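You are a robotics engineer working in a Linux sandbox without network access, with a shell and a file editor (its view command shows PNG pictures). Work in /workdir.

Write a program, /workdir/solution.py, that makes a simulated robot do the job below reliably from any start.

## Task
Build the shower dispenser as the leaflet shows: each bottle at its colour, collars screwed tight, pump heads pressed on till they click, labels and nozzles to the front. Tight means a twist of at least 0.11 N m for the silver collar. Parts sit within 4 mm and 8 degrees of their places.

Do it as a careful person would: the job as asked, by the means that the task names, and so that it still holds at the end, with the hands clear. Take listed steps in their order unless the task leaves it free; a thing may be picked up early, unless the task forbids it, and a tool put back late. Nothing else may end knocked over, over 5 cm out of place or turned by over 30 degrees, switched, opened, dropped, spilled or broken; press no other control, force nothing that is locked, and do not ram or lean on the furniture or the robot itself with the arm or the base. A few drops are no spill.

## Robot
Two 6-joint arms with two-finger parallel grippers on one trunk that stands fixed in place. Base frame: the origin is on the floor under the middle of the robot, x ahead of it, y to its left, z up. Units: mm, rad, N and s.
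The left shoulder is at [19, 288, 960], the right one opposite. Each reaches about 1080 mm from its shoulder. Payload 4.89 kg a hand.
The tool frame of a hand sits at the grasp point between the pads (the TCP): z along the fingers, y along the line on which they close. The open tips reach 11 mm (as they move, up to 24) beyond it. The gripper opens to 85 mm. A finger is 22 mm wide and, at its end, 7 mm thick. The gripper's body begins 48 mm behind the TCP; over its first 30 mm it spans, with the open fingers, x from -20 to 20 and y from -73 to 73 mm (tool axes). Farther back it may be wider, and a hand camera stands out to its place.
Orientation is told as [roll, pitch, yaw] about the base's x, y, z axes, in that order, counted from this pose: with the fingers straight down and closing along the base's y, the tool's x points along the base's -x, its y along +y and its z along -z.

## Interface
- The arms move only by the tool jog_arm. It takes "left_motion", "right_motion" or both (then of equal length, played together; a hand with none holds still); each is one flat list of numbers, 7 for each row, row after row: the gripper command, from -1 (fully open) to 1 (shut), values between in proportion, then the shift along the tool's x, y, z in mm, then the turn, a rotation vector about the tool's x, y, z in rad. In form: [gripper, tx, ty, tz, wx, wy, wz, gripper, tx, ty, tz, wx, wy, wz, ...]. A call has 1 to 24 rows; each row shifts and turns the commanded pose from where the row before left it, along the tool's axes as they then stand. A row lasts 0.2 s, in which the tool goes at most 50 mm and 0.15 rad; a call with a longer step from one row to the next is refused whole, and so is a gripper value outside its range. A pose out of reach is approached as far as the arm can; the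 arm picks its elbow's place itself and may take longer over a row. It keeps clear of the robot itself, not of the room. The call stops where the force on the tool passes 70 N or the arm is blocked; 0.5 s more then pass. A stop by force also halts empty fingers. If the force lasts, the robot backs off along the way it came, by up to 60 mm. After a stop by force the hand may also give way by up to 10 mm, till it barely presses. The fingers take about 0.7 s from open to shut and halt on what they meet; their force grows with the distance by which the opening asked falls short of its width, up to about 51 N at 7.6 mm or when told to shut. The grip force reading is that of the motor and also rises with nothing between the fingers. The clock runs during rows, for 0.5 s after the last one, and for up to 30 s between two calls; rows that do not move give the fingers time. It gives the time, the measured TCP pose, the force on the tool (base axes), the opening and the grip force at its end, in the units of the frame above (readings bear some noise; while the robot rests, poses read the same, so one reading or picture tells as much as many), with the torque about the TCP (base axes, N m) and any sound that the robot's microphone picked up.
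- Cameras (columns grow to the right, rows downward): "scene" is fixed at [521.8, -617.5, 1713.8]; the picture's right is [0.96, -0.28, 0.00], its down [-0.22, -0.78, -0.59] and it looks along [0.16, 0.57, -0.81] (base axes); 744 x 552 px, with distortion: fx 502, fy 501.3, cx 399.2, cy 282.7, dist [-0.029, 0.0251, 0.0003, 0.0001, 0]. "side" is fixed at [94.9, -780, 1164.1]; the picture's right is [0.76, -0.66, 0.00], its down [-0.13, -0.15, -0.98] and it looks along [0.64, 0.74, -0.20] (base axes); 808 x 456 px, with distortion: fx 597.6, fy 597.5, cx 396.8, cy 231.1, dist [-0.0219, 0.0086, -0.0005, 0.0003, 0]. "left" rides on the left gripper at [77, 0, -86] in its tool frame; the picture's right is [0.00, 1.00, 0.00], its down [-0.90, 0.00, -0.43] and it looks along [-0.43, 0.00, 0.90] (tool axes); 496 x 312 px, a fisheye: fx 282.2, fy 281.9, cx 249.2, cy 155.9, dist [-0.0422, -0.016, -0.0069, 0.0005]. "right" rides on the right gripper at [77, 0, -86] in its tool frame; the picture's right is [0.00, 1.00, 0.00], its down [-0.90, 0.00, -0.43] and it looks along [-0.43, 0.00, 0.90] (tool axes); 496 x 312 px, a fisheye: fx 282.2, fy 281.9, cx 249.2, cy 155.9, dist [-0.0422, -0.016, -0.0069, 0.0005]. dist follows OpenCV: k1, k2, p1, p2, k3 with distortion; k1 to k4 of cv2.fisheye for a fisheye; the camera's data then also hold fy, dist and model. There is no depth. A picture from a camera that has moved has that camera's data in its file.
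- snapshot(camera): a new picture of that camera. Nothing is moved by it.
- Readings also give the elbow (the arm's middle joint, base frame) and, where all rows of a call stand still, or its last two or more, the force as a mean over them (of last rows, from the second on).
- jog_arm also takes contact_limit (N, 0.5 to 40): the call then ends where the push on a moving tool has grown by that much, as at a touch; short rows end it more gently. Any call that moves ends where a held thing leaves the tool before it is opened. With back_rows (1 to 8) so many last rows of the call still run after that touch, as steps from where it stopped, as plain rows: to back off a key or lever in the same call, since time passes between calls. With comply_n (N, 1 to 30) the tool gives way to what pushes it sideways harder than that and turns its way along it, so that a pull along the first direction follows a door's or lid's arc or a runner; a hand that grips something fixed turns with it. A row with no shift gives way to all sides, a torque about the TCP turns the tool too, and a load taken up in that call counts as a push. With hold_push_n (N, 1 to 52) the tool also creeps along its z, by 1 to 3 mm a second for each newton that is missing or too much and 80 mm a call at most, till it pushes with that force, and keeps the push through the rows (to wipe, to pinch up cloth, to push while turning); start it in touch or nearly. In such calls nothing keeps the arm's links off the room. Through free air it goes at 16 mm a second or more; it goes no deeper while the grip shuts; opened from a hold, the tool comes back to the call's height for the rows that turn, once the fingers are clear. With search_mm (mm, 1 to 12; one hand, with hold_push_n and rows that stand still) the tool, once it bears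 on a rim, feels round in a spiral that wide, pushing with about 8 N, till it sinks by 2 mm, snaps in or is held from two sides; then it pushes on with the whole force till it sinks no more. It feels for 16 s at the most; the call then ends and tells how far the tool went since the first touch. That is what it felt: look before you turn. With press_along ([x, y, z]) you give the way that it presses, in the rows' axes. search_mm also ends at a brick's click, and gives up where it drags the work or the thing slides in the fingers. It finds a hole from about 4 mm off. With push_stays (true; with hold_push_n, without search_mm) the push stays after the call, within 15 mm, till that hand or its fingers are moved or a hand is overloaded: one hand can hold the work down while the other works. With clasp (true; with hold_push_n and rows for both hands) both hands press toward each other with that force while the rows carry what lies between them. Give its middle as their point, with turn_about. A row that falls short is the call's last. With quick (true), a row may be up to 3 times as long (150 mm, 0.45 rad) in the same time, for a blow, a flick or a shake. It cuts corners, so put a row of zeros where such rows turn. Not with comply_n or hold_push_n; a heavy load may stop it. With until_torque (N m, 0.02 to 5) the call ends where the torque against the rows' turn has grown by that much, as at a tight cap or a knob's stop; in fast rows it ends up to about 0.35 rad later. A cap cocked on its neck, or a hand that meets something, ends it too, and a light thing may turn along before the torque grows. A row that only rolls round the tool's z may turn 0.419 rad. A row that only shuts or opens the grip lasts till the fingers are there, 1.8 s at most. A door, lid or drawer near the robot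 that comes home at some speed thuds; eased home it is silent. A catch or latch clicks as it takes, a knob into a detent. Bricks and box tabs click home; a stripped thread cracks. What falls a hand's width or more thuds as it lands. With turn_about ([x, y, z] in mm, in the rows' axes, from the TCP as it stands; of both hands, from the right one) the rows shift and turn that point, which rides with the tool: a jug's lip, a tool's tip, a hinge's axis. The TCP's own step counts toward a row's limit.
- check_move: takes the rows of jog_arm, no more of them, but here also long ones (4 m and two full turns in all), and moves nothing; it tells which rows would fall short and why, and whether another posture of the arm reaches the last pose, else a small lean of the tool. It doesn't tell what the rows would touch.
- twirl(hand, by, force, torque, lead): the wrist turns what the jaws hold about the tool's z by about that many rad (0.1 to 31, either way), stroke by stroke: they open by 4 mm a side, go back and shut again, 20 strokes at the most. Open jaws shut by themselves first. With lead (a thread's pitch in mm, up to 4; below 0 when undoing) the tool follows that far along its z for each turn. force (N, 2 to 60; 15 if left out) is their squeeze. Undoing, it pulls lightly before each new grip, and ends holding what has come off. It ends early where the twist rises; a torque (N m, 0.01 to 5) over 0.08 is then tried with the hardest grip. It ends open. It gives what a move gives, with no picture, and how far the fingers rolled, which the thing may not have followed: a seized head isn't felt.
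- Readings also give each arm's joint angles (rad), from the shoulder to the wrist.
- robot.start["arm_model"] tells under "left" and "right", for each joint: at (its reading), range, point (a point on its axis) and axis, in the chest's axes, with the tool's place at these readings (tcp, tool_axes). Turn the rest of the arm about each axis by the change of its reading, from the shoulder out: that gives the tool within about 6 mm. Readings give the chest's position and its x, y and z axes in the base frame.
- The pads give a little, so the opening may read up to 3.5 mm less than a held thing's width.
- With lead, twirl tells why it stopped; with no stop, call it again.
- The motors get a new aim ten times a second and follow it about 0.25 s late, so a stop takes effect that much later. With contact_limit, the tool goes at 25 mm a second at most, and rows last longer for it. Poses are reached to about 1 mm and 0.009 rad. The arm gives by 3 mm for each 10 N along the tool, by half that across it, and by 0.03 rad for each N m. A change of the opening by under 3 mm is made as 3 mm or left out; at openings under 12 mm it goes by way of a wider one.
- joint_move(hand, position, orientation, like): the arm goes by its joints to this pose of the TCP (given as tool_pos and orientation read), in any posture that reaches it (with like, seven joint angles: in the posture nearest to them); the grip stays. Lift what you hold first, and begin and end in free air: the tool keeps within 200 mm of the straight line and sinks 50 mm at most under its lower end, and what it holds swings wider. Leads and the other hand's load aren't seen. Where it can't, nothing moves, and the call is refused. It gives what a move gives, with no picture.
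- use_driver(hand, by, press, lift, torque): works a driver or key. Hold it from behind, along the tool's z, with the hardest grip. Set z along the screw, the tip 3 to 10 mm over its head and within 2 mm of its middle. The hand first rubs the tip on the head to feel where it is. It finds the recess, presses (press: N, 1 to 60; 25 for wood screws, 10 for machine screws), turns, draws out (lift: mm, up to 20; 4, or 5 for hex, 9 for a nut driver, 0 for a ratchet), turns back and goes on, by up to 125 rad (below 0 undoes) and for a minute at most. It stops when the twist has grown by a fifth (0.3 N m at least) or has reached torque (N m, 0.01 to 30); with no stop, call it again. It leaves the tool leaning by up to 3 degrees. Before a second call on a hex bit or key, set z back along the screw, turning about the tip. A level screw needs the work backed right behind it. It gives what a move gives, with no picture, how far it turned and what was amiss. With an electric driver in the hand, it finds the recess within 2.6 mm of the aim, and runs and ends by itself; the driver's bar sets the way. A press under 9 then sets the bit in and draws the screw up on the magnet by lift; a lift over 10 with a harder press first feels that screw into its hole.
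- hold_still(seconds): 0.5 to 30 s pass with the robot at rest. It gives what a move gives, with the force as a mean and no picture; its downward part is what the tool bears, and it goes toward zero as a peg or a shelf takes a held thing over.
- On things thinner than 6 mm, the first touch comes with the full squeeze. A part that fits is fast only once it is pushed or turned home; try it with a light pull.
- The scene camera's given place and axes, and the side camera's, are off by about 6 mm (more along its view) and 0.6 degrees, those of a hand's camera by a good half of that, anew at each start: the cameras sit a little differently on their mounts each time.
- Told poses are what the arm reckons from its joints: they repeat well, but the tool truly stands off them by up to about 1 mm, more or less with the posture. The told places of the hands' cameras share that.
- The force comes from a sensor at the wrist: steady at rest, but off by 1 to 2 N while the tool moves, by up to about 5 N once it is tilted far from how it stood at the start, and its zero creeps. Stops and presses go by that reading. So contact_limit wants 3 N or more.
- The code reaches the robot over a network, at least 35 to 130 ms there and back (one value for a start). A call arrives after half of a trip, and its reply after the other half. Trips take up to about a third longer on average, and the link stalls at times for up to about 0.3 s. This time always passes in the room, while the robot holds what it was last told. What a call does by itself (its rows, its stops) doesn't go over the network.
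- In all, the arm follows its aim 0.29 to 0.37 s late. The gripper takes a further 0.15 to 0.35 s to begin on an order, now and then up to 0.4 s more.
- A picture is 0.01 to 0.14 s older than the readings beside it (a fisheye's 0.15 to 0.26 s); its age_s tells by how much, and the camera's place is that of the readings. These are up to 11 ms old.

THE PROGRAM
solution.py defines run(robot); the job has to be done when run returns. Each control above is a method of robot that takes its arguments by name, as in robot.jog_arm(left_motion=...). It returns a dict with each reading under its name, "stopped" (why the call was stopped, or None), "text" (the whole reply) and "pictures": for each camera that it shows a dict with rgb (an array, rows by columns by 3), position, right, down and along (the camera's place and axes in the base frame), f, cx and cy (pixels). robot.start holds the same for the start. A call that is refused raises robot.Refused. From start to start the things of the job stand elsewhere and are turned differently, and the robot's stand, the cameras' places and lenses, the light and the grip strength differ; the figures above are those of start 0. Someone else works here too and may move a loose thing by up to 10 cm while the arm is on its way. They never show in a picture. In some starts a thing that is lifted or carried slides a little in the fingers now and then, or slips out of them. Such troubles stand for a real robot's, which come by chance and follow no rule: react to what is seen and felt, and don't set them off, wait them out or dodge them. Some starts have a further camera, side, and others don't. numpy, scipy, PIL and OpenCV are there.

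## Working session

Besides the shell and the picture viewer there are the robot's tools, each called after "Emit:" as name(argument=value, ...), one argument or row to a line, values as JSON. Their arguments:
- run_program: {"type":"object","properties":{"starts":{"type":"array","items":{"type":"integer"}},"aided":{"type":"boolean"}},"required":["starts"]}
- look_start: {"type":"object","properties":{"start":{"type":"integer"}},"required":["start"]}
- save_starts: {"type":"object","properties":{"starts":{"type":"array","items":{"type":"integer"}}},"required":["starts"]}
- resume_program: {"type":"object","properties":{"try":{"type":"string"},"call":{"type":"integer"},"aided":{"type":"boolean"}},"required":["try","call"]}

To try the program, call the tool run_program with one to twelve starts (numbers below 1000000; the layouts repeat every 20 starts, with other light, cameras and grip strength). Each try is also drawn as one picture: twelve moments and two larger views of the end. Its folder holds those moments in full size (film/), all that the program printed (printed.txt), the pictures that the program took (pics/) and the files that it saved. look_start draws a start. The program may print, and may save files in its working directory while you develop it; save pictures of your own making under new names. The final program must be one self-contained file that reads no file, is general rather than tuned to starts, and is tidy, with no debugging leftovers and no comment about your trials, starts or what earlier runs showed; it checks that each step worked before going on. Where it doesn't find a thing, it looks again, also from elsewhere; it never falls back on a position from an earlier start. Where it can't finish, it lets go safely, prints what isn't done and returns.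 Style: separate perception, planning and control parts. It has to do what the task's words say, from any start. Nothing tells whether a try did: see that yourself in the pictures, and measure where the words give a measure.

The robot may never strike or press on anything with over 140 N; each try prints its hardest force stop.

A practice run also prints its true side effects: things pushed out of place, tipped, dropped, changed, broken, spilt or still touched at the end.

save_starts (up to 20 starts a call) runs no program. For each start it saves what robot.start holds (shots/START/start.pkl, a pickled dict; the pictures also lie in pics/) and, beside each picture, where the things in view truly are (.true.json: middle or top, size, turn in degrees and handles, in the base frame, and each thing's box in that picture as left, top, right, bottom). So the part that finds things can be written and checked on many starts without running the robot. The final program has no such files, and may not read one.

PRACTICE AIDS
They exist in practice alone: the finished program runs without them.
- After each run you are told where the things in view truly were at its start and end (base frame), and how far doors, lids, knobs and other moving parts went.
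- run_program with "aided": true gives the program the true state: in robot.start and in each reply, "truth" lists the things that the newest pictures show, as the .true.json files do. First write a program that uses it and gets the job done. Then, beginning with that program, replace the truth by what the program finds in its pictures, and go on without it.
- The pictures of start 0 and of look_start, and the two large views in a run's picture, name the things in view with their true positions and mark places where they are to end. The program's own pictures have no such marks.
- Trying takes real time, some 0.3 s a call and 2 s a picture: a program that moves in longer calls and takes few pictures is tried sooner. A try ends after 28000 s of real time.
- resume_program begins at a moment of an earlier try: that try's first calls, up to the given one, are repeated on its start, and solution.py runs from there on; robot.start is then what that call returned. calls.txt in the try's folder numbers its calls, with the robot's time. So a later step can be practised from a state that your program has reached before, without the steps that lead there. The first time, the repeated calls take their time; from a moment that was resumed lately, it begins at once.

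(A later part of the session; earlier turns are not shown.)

View /workdir/v/scene0.png

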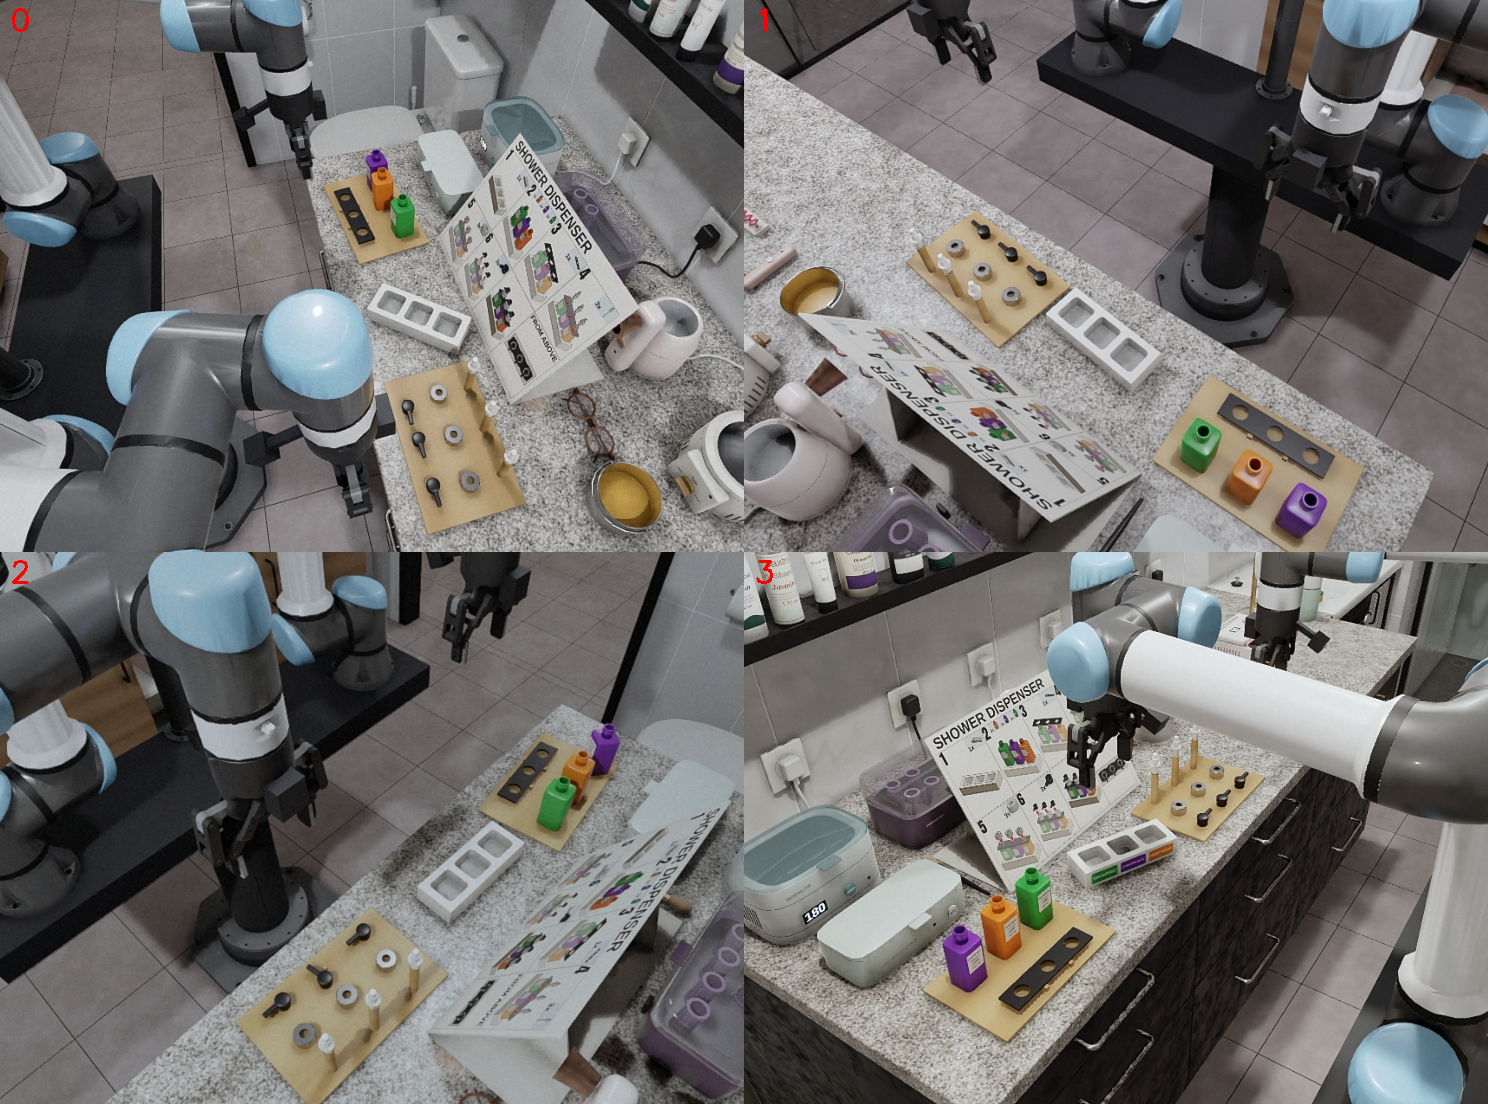

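View /workdir/v/scene1.png

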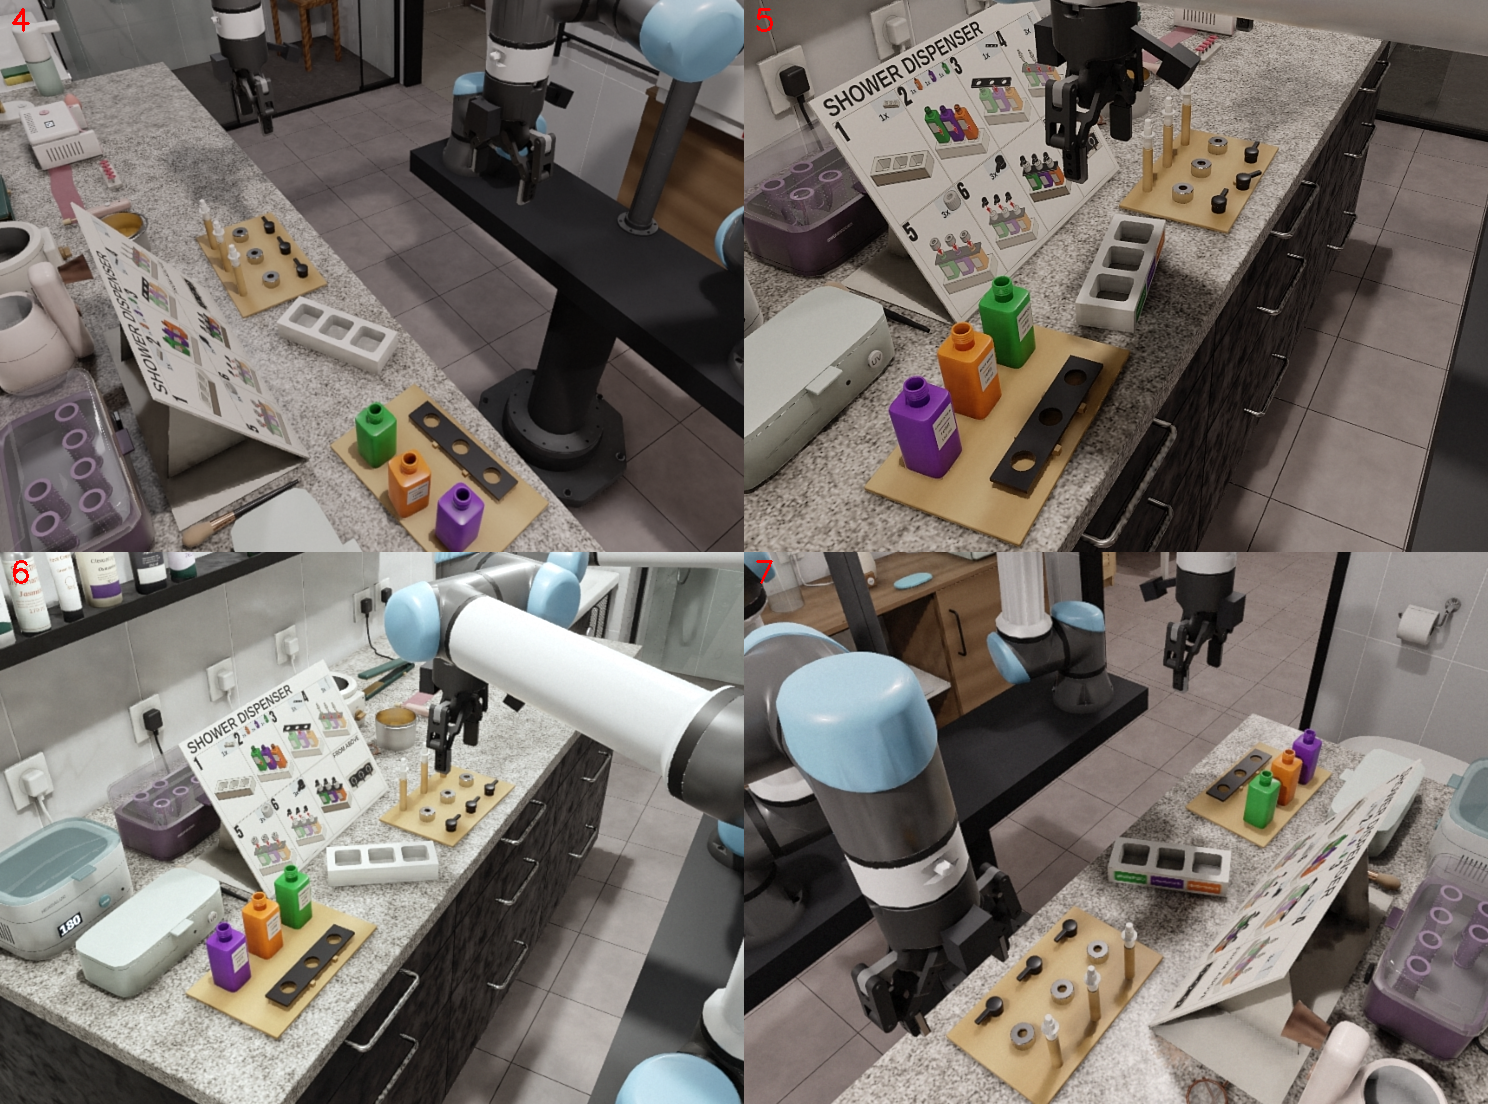

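```bash
cd /workdir; cat > tr.py <<'E'
import json,glob,pickle,numpy as np
def truth(s):
    out={}
    for f in glob.glob(f'shots/{s}/pics/*.true.json'):
        for x in json.load(open(f))['things']:
            if 'size' in x: out[(x['name'],tuple(x['centre']))]=x
    return sorted(out.values(),key=lambda x:(x['name'],x['centre'][1]))
if __name__=='__main__':
  for s in range(20):
    t=truth(s); st=pickle.load(open(f'shots/{s}/start.pkl','rb'))
    print('start',s,list(st['pictures']),st['left_tool_pos'],st['right_tool_pos'],st['left_orientation'],st['right_orientation'],st['chest position'],{k:v['rgb'].shape[:2] for k,v in st['pictures'].items() if k=='left'},st['pictures']['left']['f'])
    print('   ','; '.join(f"{x['name'].split()[0][:3]}{x['name'].split()[-1][:4]} {x['centre'][0]:.0f},{x['centre'][1]:.0f},{x['centre'][2]:.0f}/{x['yaw']:.0f}"+(f" T{x['tilt']}" if x['tilt'] else '') for x in t))
E
python3 tr.py; grep -h -o '{"name": "[^"]*", "[a-z]*": [^}]*}' shots/4/pics/*.true.json | grep -v size
```

```text
start 0 ['scene', 'right', 'left', 'side'] [545.8, 129.0, 1109.1] [510.2, -423.7, 1112.7] [0.0, 0.0, 0.0] [-0.002, 0.0, 0.0] [0.0, -0.0, 960.0] {'left': (312, 496)} 282.2
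    blaplat 641,204,857/-84; blahead 630,-436,856/0; blahead 630,-356,856/0; blahead 628,-295,856/-6; botboar 691,210,846/-84; discadd 703,-110,857/138; grebott 740,135,899/-84; orabott 719,230,899/89; pumboar 685,-355,878/-90; purbott 722,294,899/-84; silcoll 690,-435,855/-90; silcoll 690,-355,855/-90; silcoll 690,-275,855/-90; whipump 747,-435,906/-90; whipump 747,-355,906/-90; whipump 747,-275,906/-90
start 1 ['scene', 'right', 'left', 'side'] [546.7, 320.5, 1166.6] [580.0, -260.5, 1148.6] [0.0, 0.0, 0.0] [0.0, 0.002, -0.002] [0.0, 0.0, 960.0] {'left': (312, 496)} 282.2
    blaplat 701,425,857/-89; blahead 673,-226,856/-6; blahead 682,-147,856/-6; blahead 691,-67,856/-6; botboar 751,426,846/-89; discadd 723,110,857/-96; grebott 793,347,899/-89; orabott 791,427,899/-89; pumboar 737,-151,878/-96; purbott 789,507,899/-89; silcoll 733,-232,855/-96; silcoll 742,-152,855/-96; silcoll 751,-73,855/-96; whipump 790,-238,906/-96; whipump 798,-158,906/-96; whipump 807,-79,906/-96
start 2 ['scene', 'right', 'left', 'side'] [523.8, 200.2, 1185.9] [575.7, -230.5, 1175.6] [0.0, 0.002, 0.0] [0.002, -0.002, -0.002] [-0.1, 0.1, 959.9] {'left': (312, 496)} 282.2
    blaplat 580,348,857/-84; blahead 582,-295,856/-2; blahead 592,-221,856/-84; blahead 588,-135,856/-2; botboar 630,354,846/-84; discadd 642,84,857/-92; grebott 679,279,899/-84; orabott 670,358,899/-84; pumboar 640,-216,878/-92; purbott 668,456,899/-40; silcoll 642,-296,855/-92; silcoll 645,-216,855/-92; silcoll 648,-137,855/-92; whipump 699,-299,906/-92; whipump 702,-219,906/-92; whipump 705,-139,906/-92
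start 3 ['scene', 'right', 'left', 'side'] [573.1, 260.0, 1150.1] [525.9, -193.3, 1109.8] [0.0, 0.0, 0.0] [0.0, -0.002, 0.0] [-0.1, -0.1, 959.9] {'left': (312, 496)} 282.2
    blaplat 591,404,857/-91; blahead 580,-236,856/0; blahead 580,-156,856/0; blahead 580,-76,856/0; botboar 641,404,846/-91; discadd 652,107,857/-114; grebott 680,323,899/-91; orabott 681,403,899/-91; pumboar 635,-155,878/-90; purbott 682,483,899/-91; silcoll 640,-235,855/-90; silcoll 640,-155,855/-90; silcoll 640,-75,855/-90; whipump 697,-235,906/-90; whipump 697,-155,906/-90; whipump 697,-75,906/-90
start 4 ['scene', 'right', 'left', 'side'] [464.2, 97.8, 1166.3] [636.7, -348.9, 1113.5] [0.0, 0.003, 0.0] [0.0, 0.0, 0.0] [-0.0, 0.1, 959.9] {'left': (312, 496)} 282.2
    blaplat 627,256,857/-82; blahead 641,-385,856/-1; blahead 643,-305,856/-1; blahead 644,-225,856/-1; discadd 669,-33,857/-60; grebott 728,189,899/-82; orabott 731,275,899/175; pumboar 698,-305,878/-91; purbott 705,348,899/-82; silcoll 701,-385,855/-91; silcoll 703,-305,855/-91; silcoll 704,-225,855/-91; whipump 758,-386,906/-91; whipump 760,-306,906/-91; whipump 761,-226,906/-91
start 5 ['scene', 'right', 'left', 'side'] [544.1, 135.3, 1094.5] [536.4, -301.8, 1096.4] [0.0, 0.0, 0.0] [0.0, 0.0, -0.002] [0.1, -0.0, 959.9] {'left': (312, 496)} 282.2
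    blaplat 531,280,857/-85; blahead 533,-348,856/3; blahead 510,-263,856/-31; blahead 526,-189,856/3; botboar 581,284,846/-85; discadd 578,23,857/-76; grebott 628,208,899/-85; orabott 621,287,899/-85; pumboar 585,-265,878/-87; purbott 614,367,899/-85; silcoll 593,-344,855/-87; silcoll 590,-265,855/-87; silcoll 586,-185,855/-87; whipump 650,-342,906/-87; whipump 647,-262,906/-87; whipump 643,-182,906/-87
start 6 ['scene', 'right', 'left', 'side'] [461.2, 111.1, 1168.6] [586.5, -290.8, 1093.9] [0.0, 0.0, 0.0] [0.0, 0.0, 0.0] [0.1, -0.0, 959.9] {'left': (312, 496)} 282.2
    blaplat 600,300,857/-91; blahead 566,-316,856/-4; blahead 572,-236,856/-4; blahead 578,-157,856/-4; discadd 634,29,857/35; grebott 689,219,899/-91; orabott 690,299,899/-91; pumboar 627,-239,878/-94; purbott 691,379,899/-91; silcoll 626,-319,855/-94; silcoll 632,-240,855/-94; silcoll 638,-160,855/-94; whipump 683,-324,906/-94; whipump 689,-244,906/-94; whipump 695,-164,906/-94
start 7 ['scene', 'right', 'left', 'side'] [545.9, 127.3, 1158.2] [640.1, -416.6, 1126.1] [0.0, 0.0, 0.0] [0.0, 0.0, 0.0] [0.1, 0.1, 960.0] {'left': (312, 496)} 282.2
    blaplat 554,311,857/-93; blahead 534,-340,856/1; blahead 532,-260,856/1; blahead 530,-181,856/1; discadd 580,24,857/26; grebott 639,226,899/-93; orabott 644,306,899/-93; purbott 648,386,899/-93; silcoll 593,-338,855/-89; silcoll 592,-258,855/-89; silcoll 590,-178,855/-89; waxpot 810,-430,871/-90; whipump 650,-336,906/-89; whipump 649,-256,906/-89; whipump 647,-176,906/-89
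start 8 ['scene', 'right', 'left', 'side'] [522.5, 202.3, 1186.5] [627.5, -309.0, 1108.8] [0.0, 0.0, 0.0] [0.0, 0.0, 0.0] [0.1, -0.1, 960.1] {'left': (312, 496)} 282.2
    blaplat 600,318,857/-89; blahead 598,-328,856/3; blahead 593,-248,856/3; blahead 589,-168,856/3; discadd 638,-41,857/-175; grebott 691,239,899/-89; orabott 690,319,899/-89; pumboar 648,-244,878/-87; purbott 680,417,899/-136; silcoll 658,-323,855/-87; silcoll 653,-244,855/-87; silcoll 648,-164,855/-87; whipump 715,-320,906/-87; whipump 710,-240,906/-87; whipump 705,-160,906/-87
start 9 ['scene', 'right', 'left', 'side'] [549.8, 109.5, 1138.0] [496.5, -259.3, 1126.9] [0.0, 0.0, 0.0] [0.002, -0.002, 0.0] [0.0, 0.0, 960.1] {'left': (312, 496)} 282.2
    blaplat 643,253,857/-91; blahead 639,-359,856/4; blahead 633,-279,856/4; blahead 627,-200,856/4; botboar 693,253,846/-91; discadd 688,-22,857/16; grebott 733,172,899/-91; orabott 748,245,899/114; pumboar 688,-274,878/-86; purbott 725,316,899/107; silcoll 699,-354,855/-86; silcoll 693,-274,855/-86; silcoll 687,-194,855/-86; whipump 756,-349,906/-86; whipump 750,-270,906/-86; whipump 744,-190,906/-86
start 10 ['scene', 'right', 'left', 'side'] [501.3, 251.2, 1174.3] [530.2, -181.6, 1180.9] [0.0, 0.0, 0.0] [0.0, 0.002, 0.0] [0.0, 0.1, 960.1] {'left': (312, 496)} 282.2
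    blaplat 540,406,857/-86; blahead 533,-247,856/2; blahead 530,-167,856/2; blahead 526,-87,856/2; botboar 590,410,846/-86; discadd 595,100,857/120; grebott 636,333,899/-86; orabott 630,412,899/-86; pumboar 585,-163,878/-88; purbott 625,492,899/-86; silcoll 593,-243,855/-88; silcoll 590,-163,855/-88; silcoll 586,-83,855/-88; whipump 650,-241,906/-88; whipump 647,-161,906/-88; whipump 643,-81,906/-88
start 11 ['scene', 'right', 'left', 'side'] [598.6, 329.8, 1174.3] [510.5, -231.5, 1144.5] [-0.002, 0.0, -0.003] [0.0, 0.0, -0.002] [-0.0, -0.1, 959.9] {'left': (312, 496)} 282.2
    blaplat 585,396,857/-91; blahead 576,-215,856/167; blahead 584,-120,856/14; blahead 583,-58,856/2; botboar 635,396,846/-91; discadd 641,120,857/141; grebott 674,316,899/-91; orabott 675,396,899/-91; pumboar 641,-135,878/-88; purbott 675,476,899/-91; silcoll 649,-214,855/-88; silcoll 646,-135,855/-88; silcoll 642,-55,855/-88; whipump 706,-212,906/-88; whipump 703,-132,906/-88; whipump 699,-52,906/-88
start 12 ['scene', 'right', 'left', 'side'] [541.5, 146.4, 1114.5] [511.3, -305.5, 1186.1] [0.0, 0.0, 0.0] [0.0, 0.0, 0.0] [-0.0, -0.1, 960.0] {'left': (312, 496)} 282.2
    blaplat 575,346,857/-84; blahead 556,-290,856/-105; blahead 585,-204,856/-4; blahead 590,-124,856/-4; botboar 625,350,846/-84; discadd 630,26,857/28; grebott 672,275,899/-84; orabott 664,354,899/-84; pumboar 640,-206,878/-94; purbott 671,431,899/153; silcoll 640,-287,855/-94; silcoll 632,-184,855/43; silcoll 650,-127,855/-94; whipump 697,-290,906/-94; whipump 702,-210,906/-94; whipump 707,-130,906/-94
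start 13 ['scene', 'right', 'left', 'side'] [539.5, 152.0, 1112.2] [465.9, -312.0, 1150.1] [0.0, 0.0, 0.002] [0.0, -0.002, 0.0] [0.2, 0.0, 960.1] {'left': (312, 496)} 282.2
    blaplat 525,232,857/-85; blahead 515,-353,856/-4; blahead 520,-273,856/-4; blahead 526,-193,856/-4; botboar 575,236,846/-85; discadd 591,16,857/168; grebott 622,160,899/-85; orabott 630,255,899/28; pumboar 575,-276,878/-94; purbott 607,337,899/-174; silcoll 575,-356,855/-94; silcoll 580,-276,855/-94; silcoll 586,-196,855/-94; whipump 632,-360,906/-94; whipump 637,-280,906/-94; whipump 642,-200,906/-94
start 14 ['scene', 'right', 'left', 'side'] [468.6, 73.5, 1185.0] [492.3, -268.3, 1175.4] [-0.002, 0.0, 0.0] [0.0, 0.0, 0.0] [0.1, 0.1, 960.0] {'left': (312, 496)} 282.2
    blaplat 639,276,857/-94; blahead 622,-377,856/-141; blahead 618,-287,856/176; blahead 634,-219,856/-165; discadd 684,-26,857/47; grebott 724,190,899/-94; orabott 729,270,899/-94; pumboar 687,-303,878/-93; purbott 718,364,899/59; silcoll 688,-383,855/-93; silcoll 692,-303,855/-93; silcoll 697,-223,855/-93; whipump 744,-387,906/-93; whipump 749,-307,906/-93; whipump 754,-227,906/-93
start 15 ['scene', 'right', 'left', 'side'] [467.4, 82.4, 1188.9] [503.1, -247.2, 1163.5] [0.0, 0.0, 0.0] [0.0, 0.0, 0.0] [0.1, 0.0, 959.9] {'left': (312, 496)} 282.2
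    blaplat 625,256,857/-86; blahead 628,-366,856/-3; blahead 633,-287,856/-3; blahead 638,-207,856/-3; botboar 675,260,846/-86; discadd 681,-18,857/-113; grebott 721,183,899/-86; orabott 715,263,899/-86; pumboar 688,-289,878/-93; purbott 709,342,899/-86; silcoll 688,-369,855/-93; silcoll 693,-289,855/-93; silcoll 698,-209,855/-93; whipump 745,-372,906/-93; whipump 750,-293,906/-93; whipump 755,-213,906/-93
start 16 ['scene', 'right', 'left', 'side'] [555.1, 81.0, 1104.8] [550.9, -415.4, 1097.4] [0.0, -0.002, 0.002] [0.0, 0.002, 0.0] [0.1, -0.0, 960.0] {'left': (312, 496)} 282.2
    blaplat 637,237,857/-83; blahead 633,-410,856/-138; blahead 647,-321,856/111; blahead 641,-243,856/4; botboar 686,243,846/-83; discadd 681,-61,857/-34; grebott 736,168,899/-83; orabott 726,248,899/-83; pumboar 702,-318,878/-86; purbott 716,327,899/-83; silcoll 712,-397,855/-86; silcoll 707,-318,855/-86; silcoll 701,-238,855/-86; whipump 769,-394,906/-86; whipump 763,-314,906/-86; whipump 758,-234,906/-86
start 17 ['scene', 'right', 'left', 'side'] [573.7, 288.2, 1128.1] [525.1, -194.3, 1121.4] [0.0, 0.0, 0.0] [0.002, 0.0, 0.0] [0.0, 0.0, 960.1] {'left': (312, 496)} 282.2
    blaplat 644,373,857/-92; blahead 623,-268,856/67; blahead 630,-197,856/0; blahead 630,-117,856/0; botboar 694,371,846/-92; discadd 680,73,857/-75; grebott 731,290,899/-92; orabott 734,370,899/-92; pumboar 685,-196,878/-90; purbott 737,450,899/-92; silcoll 690,-276,855/-90; silcoll 690,-196,855/-90; silcoll 690,-116,855/-90; whipump 747,-275,906/-90; whipump 747,-195,906/-90; whipump 747,-115,906/-90
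start 18 ['scene', 'right', 'left', 'side'] [612.5, 297.6, 1138.4] [531.2, -178.4, 1151.9] [0.0, 0.0, 0.002] [0.0, 0.0, 0.0] [-0.0, 0.0, 960.0] {'left': (312, 496)} 282.2
    blaplat 686,398,857/-92; blahead 693,-241,856/-105; blahead 681,-152,856/5; blahead 678,-65,856/-60; botboar 736,396,846/-92; discadd 755,138,857/-81; grebott 773,315,899/-92; orabott 775,395,899/-92; pumboar 735,-146,878/-85; purbott 796,473,899/150; silcoll 748,-225,855/-85; silcoll 740,-146,855/-85; silcoll 733,-66,855/-85; whipump 804,-220,906/-85; whipump 797,-141,906/-85; whipump 790,-61,906/-85
start 19 ['scene', 'right', 'left', 'side'] [526.4, 192.7, 1145.0] [518.3, -213.3, 1184.5] [0.0, 0.0, 0.0] [0.0, 0.0, 0.0] [0.0, -0.0, 960.0] {'left': (312, 496)} 282.2
    blaplat 577,293,857/-84; blahead 593,-320,856/0; blahead 593,-240,856/0; blahead 594,-160,856/0; botboar 627,298,846/-84; discadd 639,24,857/65; grebott 675,223,899/-84; orabott 667,302,899/-84; pumboar 648,-239,878/-90; purbott 640,392,899/130; silcoll 653,-319,855/-90; silcoll 653,-239,855/-90; silcoll 654,-159,855/-90; whipump 710,-319,906/-90; whipump 710,-239,906/-90; whipump 711,-159,906/-90
{"name": "wax pot's bail", "centre": [875.0, -480.0, 899.0], "handles": [[854.0, -480.0, 899.0]], "moves": "turns", "axis": [0.0, 1.0, 0.0], "pivot": [910.0, -480.0, 899.0], "now": -0.0, "shut_open": [0.0, 180.0], "box": [24, 254, 51, 274]}
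{"name": "wax pot's bail", "centre": [875.0, -480.0, 899.0], "handles": [[854.0, -480.0, 899.0]], "moves": "turns", "axis": [0.0, 1.0, 0.0], "pivot": [910.0, -480.0, 899.0], "now": -0.0, "shut_open": [0.0, 180.0], "box": [160, 242, 203, 270]}
{"name": "wax pot's bail", "centre": [875.0, -480.0, 899.0], "handles": [[854.0, -480.0, 899.0]], "moves": "turns", "axis": [0.0, 1.0, 0.0], "pivot": [910.0, -480.0, 899.0], "now": -0.0, "shut_open": [0.0, 180.0], "box": [131, 212, 148, 241]}
{"name": "wax pot's bail", "centre": [875.0, -480.0, 899.0], "handles": [[854.0, -480.0, 899.0]], "moves": "turns", "axis": [0.0, 1.0, 0.0], "pivot": [910.0, -480.0, 899.0], "now": -0.0, "shut_open": [0.0, 180.0], "box": [677, 310, 761, 354]}
```

View /workdir/v/scene2.png

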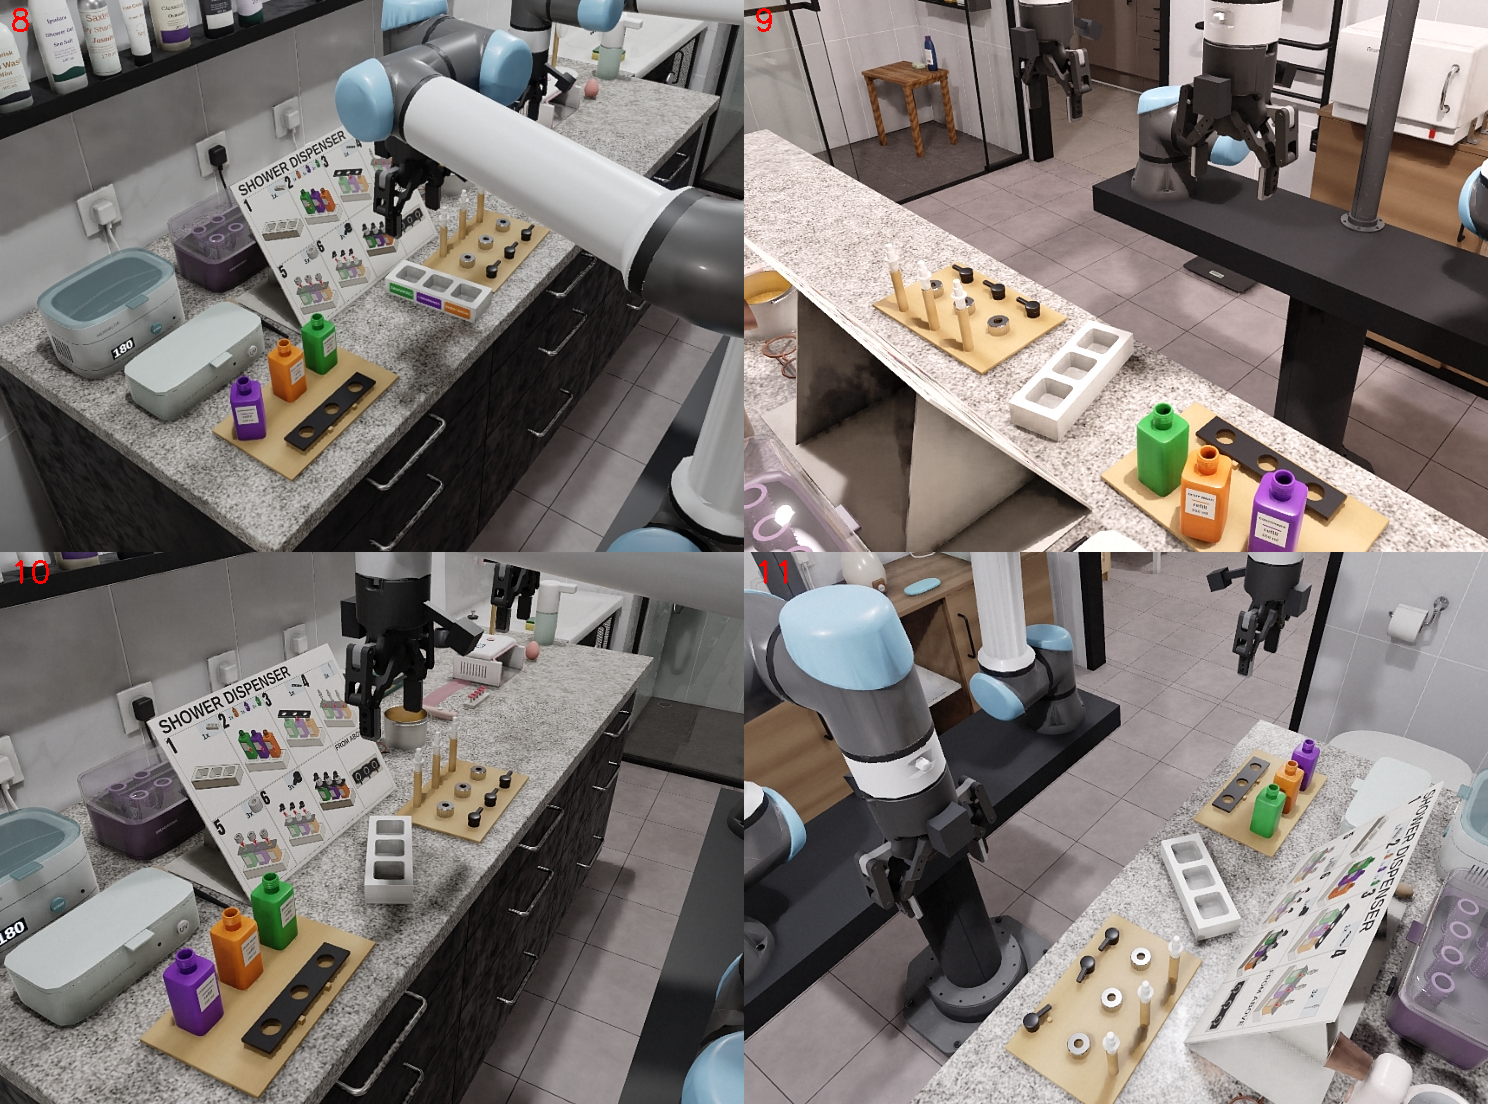

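Emit:
look_start(
  start=18,
)

```text
t: 0.0
left_tool_pos: [612.5, 297.6, 1138.4]
left_orientation: [0.0, 0.0, 0.002]
left_wrist_force: [0.0, 0.0, 0.0]
left_moment: [0.0, 0.0, 0.0]
left_grip_width: 85.2
left_gripper_force: 0.0
left_joint angles: [-0.021, 0.136, 0.0, 1.436, 1.573, 1.571, -0.021]
left_elbow: [118.0, 414.1, 1380.9]
right_tool_pos: [531.2, -178.4, 1151.9]
right_orientation: [0.0, 0.0, 0.0]
right_wrist_force: [0.0, 0.0, 0.0]
right_moment: [0.0, 0.0, 0.0]
right_grip_width: 85.2
right_gripper_force: 0.0
right_joint angles: [0.218, 0.047, 0.0, 1.499, 1.546, 1.571, 0.216]
right_elbow: [77.9, -409.0, 1384.8]
chest position: [-0.0, 0.0, 960.0]
chest axes: [[1.0, 0.0, 0.0], [0.0, 1.0, 0.0], [0.0, 0.0, 1.0]]
pictures: runs/002_start18/pics/000_scene.png, runs/002_start18/pics/000_right.png, runs/002_start18/pics/000_left.png, runs/002_start18/pics/000_side.png
```

View /workdir/runs/002_start18/pics/000_side.png

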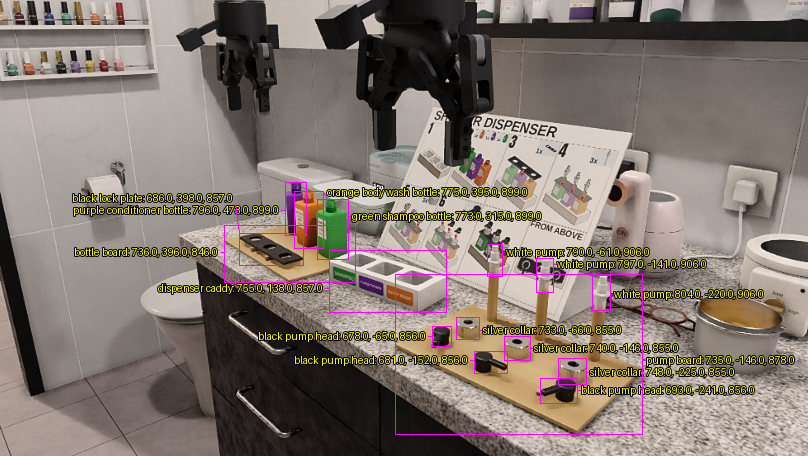

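View /workdir/runs/002_start18/pics/000_scene.png

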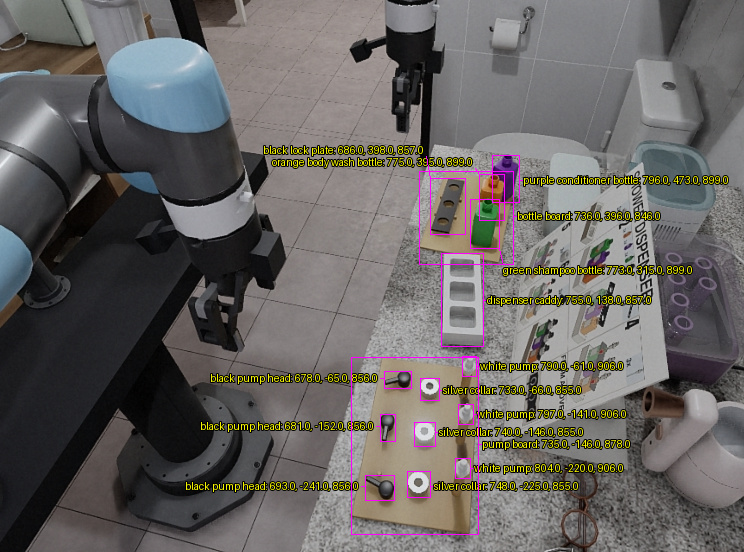

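```bash
cd /workdir; mkdir -p dev; cat > dev/lib.py <<'E'
import numpy as np, cv2, pickle, time
from scipy.spatial.transform import Rotation as Rot
DOWN=np.diag([-1.,1.,-1.])
def rz(a): c,s=np.cos(a),np.sin(a); return np.array([[c,-s,0],[s,c,0],[0,0,1.]])
def ry(a): c,s=np.cos(a),np.sin(a); return np.array([[c,0,s],[0,1,0],[-s,0,c]])
def rx(a): c,s=np.cos(a),np.sin(a); return np.array([[1,0,0],[0,c,-s],[0,s,c]])
def R_of(rpy): return Rot.from_euler('xyz',rpy).as_matrix()@DOWN
def tool(yaw,pitch=0.): return rz(yaw)@ry(-pitch)@DOWN   # pitch>0: fingers lean toward the heading
class Arm:
    def __init__(s,robot,side): s.r=robot; s.side=side; s.g=-1.; s.upd(robot.start); s.cp,s.cR=s.p.copy(),s.R.copy()
    def upd(s,d):
        s.d=d; k=s.side
        s.p=np.array(d[k+'_tool_pos'],float); s.R=R_of(d[k+'_orientation']); s.F=np.array(d[k+'_wrist_force']); s.M=np.array(d[k+'_moment']); s.w=d[k+'_grip_width']; s.q=np.array(d[k+'_joint angles']); s.gf=d[k+'_gripper_force']
        return d
    def rows(s,p0,R0,p,R,step,astep,g):
        rv=Rot.from_matrix(R0.T@R).as_rotvec(); n=int(max(1,np.ceil(np.linalg.norm(p-p0)/step),np.ceil(np.linalg.norm(rv)/astep)))
        out=[]; Rk=R0; dR=Rot.from_rotvec(rv/n).as_matrix()
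        for i in range(n): out.append([g,*(Rk.T@(p-p0)/n),*(rv/n)]); Rk=Rk@dR
        return out
    def jog(s,rows,**kw):
        for i in range(0,len(rows),24):
            d=s.upd(s.r.jog_arm(**{s.side+'_motion':[float(v) for r in rows[i:i+24] for v in r]},**kw))
            if d['stopped']: break
        return d
    def go(s,p,R=None,step=45,astep=.14,hold=0,**kw):
        R=s.R if R is None else R; p=np.array(p,float)
        d=s.jog(s.rows(s.p,s.R,p,R,step,astep,s.g)+[[s.g,0,0,0,0,0,0]]*hold,**kw)
        return d
    def grip(s,w):
        s.g=float(np.clip(1-2*w/85.,-1,1)); return s.jog([[s.g,0,0,0,0,0,0]])
    def info(s,tag=''):
        print(tag,s.side,'t',s.d['t'],'p',s.p,'o',s.d[s.side+'_orientation'],'F',s.F,'M',s.M,'w',s.w,'gf',s.gf,'stop',s.d['stopped'],{k:v for k,v in s.d.items() if not k.startswith(('left_','right_','chest')) and k not in('t','text','pictures','stopped','truth','arm_model')},flush=True)
    def snap(s,name):
        d=s.r.snapshot(camera=s.side); p=dict(d['pictures'][s.side]); p['tcp']=s.p.copy(); p['R']=s.R.copy(); p['truth']=d.get('truth')
        pickle.dump(p,open(name+'.pkl','wb')); return p
def things(d,name):
    t=d['truth']; t=t['things'] if isinstance(t,dict) else t
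    return sorted([x for x in t if name in x['name'] and 'size' in x and (name=='board' or 'board' not in x['name'])],key=lambda x:x['centre'][1])
E
cat > dev/e1.py <<'E'
def run(robot):
    import os
    print(os.getcwd(), type(robot.start['truth']))
    L,Rr=Arm(robot,'left'),Arm(robot,'right')
    T=robot.start
    cad=things(T,'caddy')[0]; c=np.array(cad['centre']); yaw=np.radians(cad['yaw']+90)
    d=L.go([c[0]-60,c[1],1060],tool(0)); print(d['text'], list(d['pictures']), list(d)); L.info('a'); L.snap('cad0')
    L.go([c[0]-20,c[1],980],tool(0)); L.info('a'); L.snap('cad1')
    L.go([c[0],c[1],930],tool(yaw)); L.info('a'); L.snap('cad2')
    L.go([c[0]-60,c[1],900],tool(yaw,.6)); L.info('a'); L.snap('cad3')
    L.go([c[0]-60,c[1],1060],tool(0))
    g=np.array(things(T,'green')[0]['centre'])
    L.go([g[0],g[1],1060],tool(0)); L.snap('bot0')
    L.go([g[0],g[1],985],tool(0)); L.snap('bot1')
    L.go([g[0],g[1],945],tool(0)); L.snap('bot2')
    L.go([g[0],g[1],985],tool(0))
    L.go([g[0]-50,g[1],945],tool(0,.9)); L.info('b'); L.snap('bot3')
    pl=np.array(things(T,'plate')[0]['centre'])
    L.go([pl[0]-20,pl[1],960],tool(0)); L.snap('pl0')
    L.go([pl[0]-40,pl[1],885],tool(0,.7)); L.snap('pl1')
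    L.go([pl[0]-40,pl[1],1100],tool(0))
    pu=np.array(things(T,'white pump')[1]['centre']); co=np.array(things(T,'collar')[1]['centre']); he=np.array(things(T,'head')[1]['centre'])
    Rr.go([co[0],co[1],1060],tool(0)); Rr.snap('pb0')
    Rr.go([pu[0],pu[1],990],tool(0)); Rr.snap('pb1')
    Rr.go([pu[0]-20,pu[1],950],tool(0,1.0)); Rr.info('c'); Rr.snap('pb2')
    Rr.go([co[0]-30,co[1],950],tool(0,0)); Rr.snap('pb3')
    Rr.go([co[0],co[1],885],tool(0,0)); Rr.snap('pb4')
    Rr.go([he[0],he[1],885],tool(0,0)); Rr.snap('pb5')
    Rr.go([he[0]-20,he[1],885],tool(0,.8)); Rr.info('d'); Rr.snap('pb6')
E
cat dev/lib.py dev/e1.py > solution.py
```

```text
(no output)
```

Emit:
run_program(
  starts=[3],
  aided=true,
)

```text
start 3: the program ran to its end; ended at 33 s after 37 calls; force stops 0; side effects: none; picture: runs/003_start3/film.png
truly, at the start (base frame, mm): dispenser caddy middle [652.0, 107.0, 857.0], turned -114.0 degrees; green shampoo bottle middle [680.0, 323.0, 899.0], turned -91.0 degrees; white pump middle [697.0, -75.0, 906.0], turned -90.0 degrees; purple conditioner bottle middle [682.0, 483.0, 899.0], turned -91.0 degrees; white pump middle [697.0, -155.0, 906.0], turned -90.0 degrees; orange body wash bottle middle [681.0, 403.0, 899.0], turned -91.0 degrees; white pump middle [697.0, -235.0, 906.0], turned -90.0 degrees; black lock plate middle [591.0, 404.0, 857.0], turned -91.0 degrees; silver collar middle [640.0, -75.0, 855.0], turned -90.0 degrees; black pump head middle [580.0, -76.0, 856.0], turned 0.0 degrees; silver collar middle [640.0, -155.0, 855.0], turned -90.0 degrees; black pump head middle [580.0, -156.0, 856.0], turned 0.0 degrees; silver collar middle [640.0, -235.0, 855.0], turned -90.0 degrees; black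 pump head middle [580.0, -236.0, 856.0], turned 0.0 degrees; pump board middle [635.0, -155.0, 878.0], turned -90.0 degrees; bottle board middle [641.0, 404.0, 846.0], turned -91.0 degrees
truly, at the end (base frame, mm): dispenser caddy middle [652.0, 107.0, 857.0], turned -114.0 degrees; green shampoo bottle middle [680.0, 323.0, 899.0], turned -91.0 degrees; white pump middle [697.0, -75.0, 906.0], turned -90.0 degrees; purple conditioner bottle middle [682.0, 483.0, 899.0], turned -91.0 degrees; white pump middle [697.0, -155.0, 906.0], turned -90.0 degrees; orange body wash bottle middle [681.0, 403.0, 899.0], turned -91.0 degrees; white pump middle [697.0, -235.0, 906.0], turned -90.0 degrees; black lock plate middle [591.0, 404.0, 857.0], turned -91.0 degrees; silver collar middle [640.0, -75.0, 855.0], turned -90.0 degrees; black pump head middle [580.0, -76.0, 856.0], turned 0.0 degrees; silver collar middle [640.0, -155.0, 855.0], turned -90.0 degrees; black pump head middle [580.0, -156.0, 856.0], turned 0.0 degrees; silver collar middle [640.0, -235.0, 855.0], turned -90.0 degrees; black pump head middle [580.0, -236.0, 856.0], turned 0.0 degrees; pump board middle [635.0, -155.0, 878.0], turned -90.0 degrees; bottle board middle [641.0, 404.0, 846.0], turned -91.0 degrees
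truly, parts that move: UV steriliser start button slides from 0 (shut) to 2 (open) mm: -0 at the start, -0 to -0 on the way, -0 at the end; nail drawer slides from 0 (shut) to 360 (open) mm: 0 at the start, 0 to 0 on the way, 0 at the end
orientation: [0.004, 0.002, 0.0]
left_wrist_force: [0.0, -0.3, -0.2]
left_moment: [0.03, 0.01, 0.01]
left_grip_width: 85.2
left_gripper_force: 0.1
left_joint angles: [0.314, 0.278, 0.0, 1.464, 1.738, 1.574, 0.314]
left_elbow: [168.8, 376.9, 1368.9]
right_tool_pos: [525.8, -193.3, 1109.9]
right_orientation: [0.0, -0.002, 0.0]
right_wrist_force: [-0.4, 0.1, 0.0]
right_moment: [-0.01, -0.06, 0.01]
right_grip_width: 85.2
right_gripper_force: 0.1
right_joint angles: [0.192, 0.023, 0.0, 1.634, 1.656, 1.571, 0.192]
right_elbow: [68.0, -411.1, 1385.0]
left joints allow a turn about the tool's z of: [3.316, -2.618]
chest position: [-0.1, -0.1, 959.9]
chest axes: [[1.0, -0.0001, 0.0], [0.0001, 1.0, 0.0], [0.0, 0.0, 1.0]] [] ['stopped', 'text', 't', 'left_tool_pos', 'left_orientation', 'left_wrist_force', 'left_moment', 'left_grip_width', 'left_gripper_force', 'left_joint angles', 'left_elbow', 'right_tool_pos', 'right_orientation', 'right_wrist_force', 'right_moment', 'right_grip_width', 'right_gripper_force', 'right_joint angles', 'right_elbow', "left joints allow a turn about the tool's z of", 'chest position', 'chest axes', 'truth', 'pictures']
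a left t 1.5 p [ 591.4  107.2 1059.8] o [0.004, 0.002, 0.0] F [ 0.  -0.3 -0.2] M [0.03 0.01 0.01] w 85.2 gf 0.1 stop None {"left joints allow a turn about the tool's z of": [3.316, -2.618]}
a left t 2.6 p [632.2 107.  980.5] o [0.0, 0.002, 0.0] F [ 0.1 -0.9  0.6] M [0.12 0.01 0.02] w 85.2 gf 0.0 stop None {"left joints allow a turn about the tool's z of": [3.316, -2.618]}
a left t 4.0 p [652.5 106.8 930.2] o [0.002, -0.005, -0.417] F [ 0.4 -0.9  0.8] M [0.13 0.05 0.  ] w 85.2 gf 0.1 stop None {"left joints allow a turn about the tool's z of": [2.793, -3.142]}
a left t 5.7 p [591.5 107.1 900.5] o [-0.002, -0.598, -0.423] F [ 0.  -1.3  0.9] M [0.14 0.08 0.11] w 85.2 gf 0.1 stop None {"left joints allow a turn about the tool's z of": [2.793, -3.142]}
b left t 14.9 p [629.9 322.4 945.3] o [0.003, -0.895, -0.002] F [ 0.4 -1.   1.2] M [0.03 0.22 0.14] w 85.2 gf 0.0 stop None {"left joints allow a turn about the tool's z of": [2.967, -2.967]}
c right t 26.4 p [ 676.4 -155.5  950.3] o [0.009, -0.998, -0.002] F [ 0.2 -0.2  1.6] M [0.05 0.11 0.1 ] w 85.2 gf 0.0 stop None {"right joints allow a turn about the tool's z of": [2.793, -3.142]}
d right t 33.1 p [ 559.7 -156.   886. ] o [-0.004, -0.798, 0.005] F [ 0.8 -0.6  1. ] M [0.09 0.12 0.12] w 85.2 gf 0.0 stop None {"right joints allow a turn about the tool's z of": [2.793, -3.316]}
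```

```bash
cd /workdir; ls runs/003_start3 runs/003_start3/*/ | head -80 | tr '\n' ' '; head -3 runs/003_start3/printed.txt; cat runs/003_start3/calls.txt | head -5 | cut -c1-300
cat > dev/mont.py <<'E'
import sys,pickle,cv2,numpy as np
def load(f):
    if f.endswith('.pkl'): return pickle.load(open(f,'rb'))['rgb'][...,::-1].copy()
    return cv2.imread(f)
def mont(files,out,cols=2,sc=1.5):
    ims=[]
    for f in files:
        a=load(f) if isinstance(f,str) else f
        a=cv2.resize(a,None,fx=sc,fy=sc,interpolation=cv2.INTER_CUBIC)
        if isinstance(f,str): cv2.putText(a,f.split('/')[-1],(5,15),0,.5,(0,0,255),1)
        ims.append(a)
    h=max(a.shape[0] for a in ims); w=max(a.shape[1] for a in ims)
    ims=[np.pad(a,((0,h-a.shape[0]),(0,w-a.shape[1]),(0,0))) for a in ims]
    while len(ims)%cols: ims.append(ims[0]*0)
    cv2.imwrite(out,np.vstack([np.hstack(ims[i:i+cols]) for i in range(0,len(ims),cols)]))
if __name__=='__main__': mont(sys.argv[3:],'v/m.png',int(sys.argv[1]),float(sys.argv[2]))
E
```

```text
runs/003_start3: bot0.pkl bot1.pkl bot2.pkl bot3.pkl cad0.pkl cad1.pkl cad2.pkl cad3.pkl calls.txt film film.png pb0.pkl pb1.pkl pb2.pkl pb3.pkl pb4.pkl pb5.pkl pb6.pkl pics pl0.pkl pl1.pkl printed.txt solution.py  runs/003_start3/film/: 00_0s.png 01_6s.png 02_6s.png 03_11s.png 04_11s.png 05_17s.png 06_17s.png 07_23s.png 08_23s.png 09_29s.png 10_29s.png 11_33s.png  runs/003_start3/pics/: 000_left.json 000_left.png 000_right.json 000_right.png 000_scene.json 000_scene.png 000_side.json 000_side.png 002_left.json 002_left.png 004_left.json 004_left.png 006_left.json 006_left.png 009_left.json 009_left.png 012_left.json 012_left.png 015_left.json 015_left.png 017_left.json 017_left.png 020_left.json 020_left.png 023_left.json 023_left.png 025_left.json 025_left.png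 029_right.json 029_right.png 031_right.json 031_right.png 033_right.json 033_right.png 036_right.json 036_right.png 038_right.json 038_right.png 040_right.json 040_right.png /workdir/runs/003_start3 <class 'list'>
t: 1.5
left_tool_pos: [591.4, 107.2, 1059.8]
1 1.5 s jog_arm
2 1.6 s snapshot
3 2.6 s jog_arm
4 2.7 s snapshot
5 4.0 s jog_arm
```

```bash
cd /workdir/runs/003_start3; ln -sfn /workdir/v /tmp/v; cd /workdir; r=runs/003_start3; python3 dev/mont.py 2 1.6 $r/cad{0,1,2,3}.pkl $r/bot{0,1}.pkl; cp v/m.png v/m1.png;  python3 dev/mont.py 2 1.6 $r/bot{2,3}.pkl $r/pl{0,1}.pkl $r/pb{0,1}.pkl; cp v/m.png v/m2.png; python3 dev/mont.py 2 1.6 $r/pb{2,3,4,5,6}.pkl
```

```text
(no output)
```

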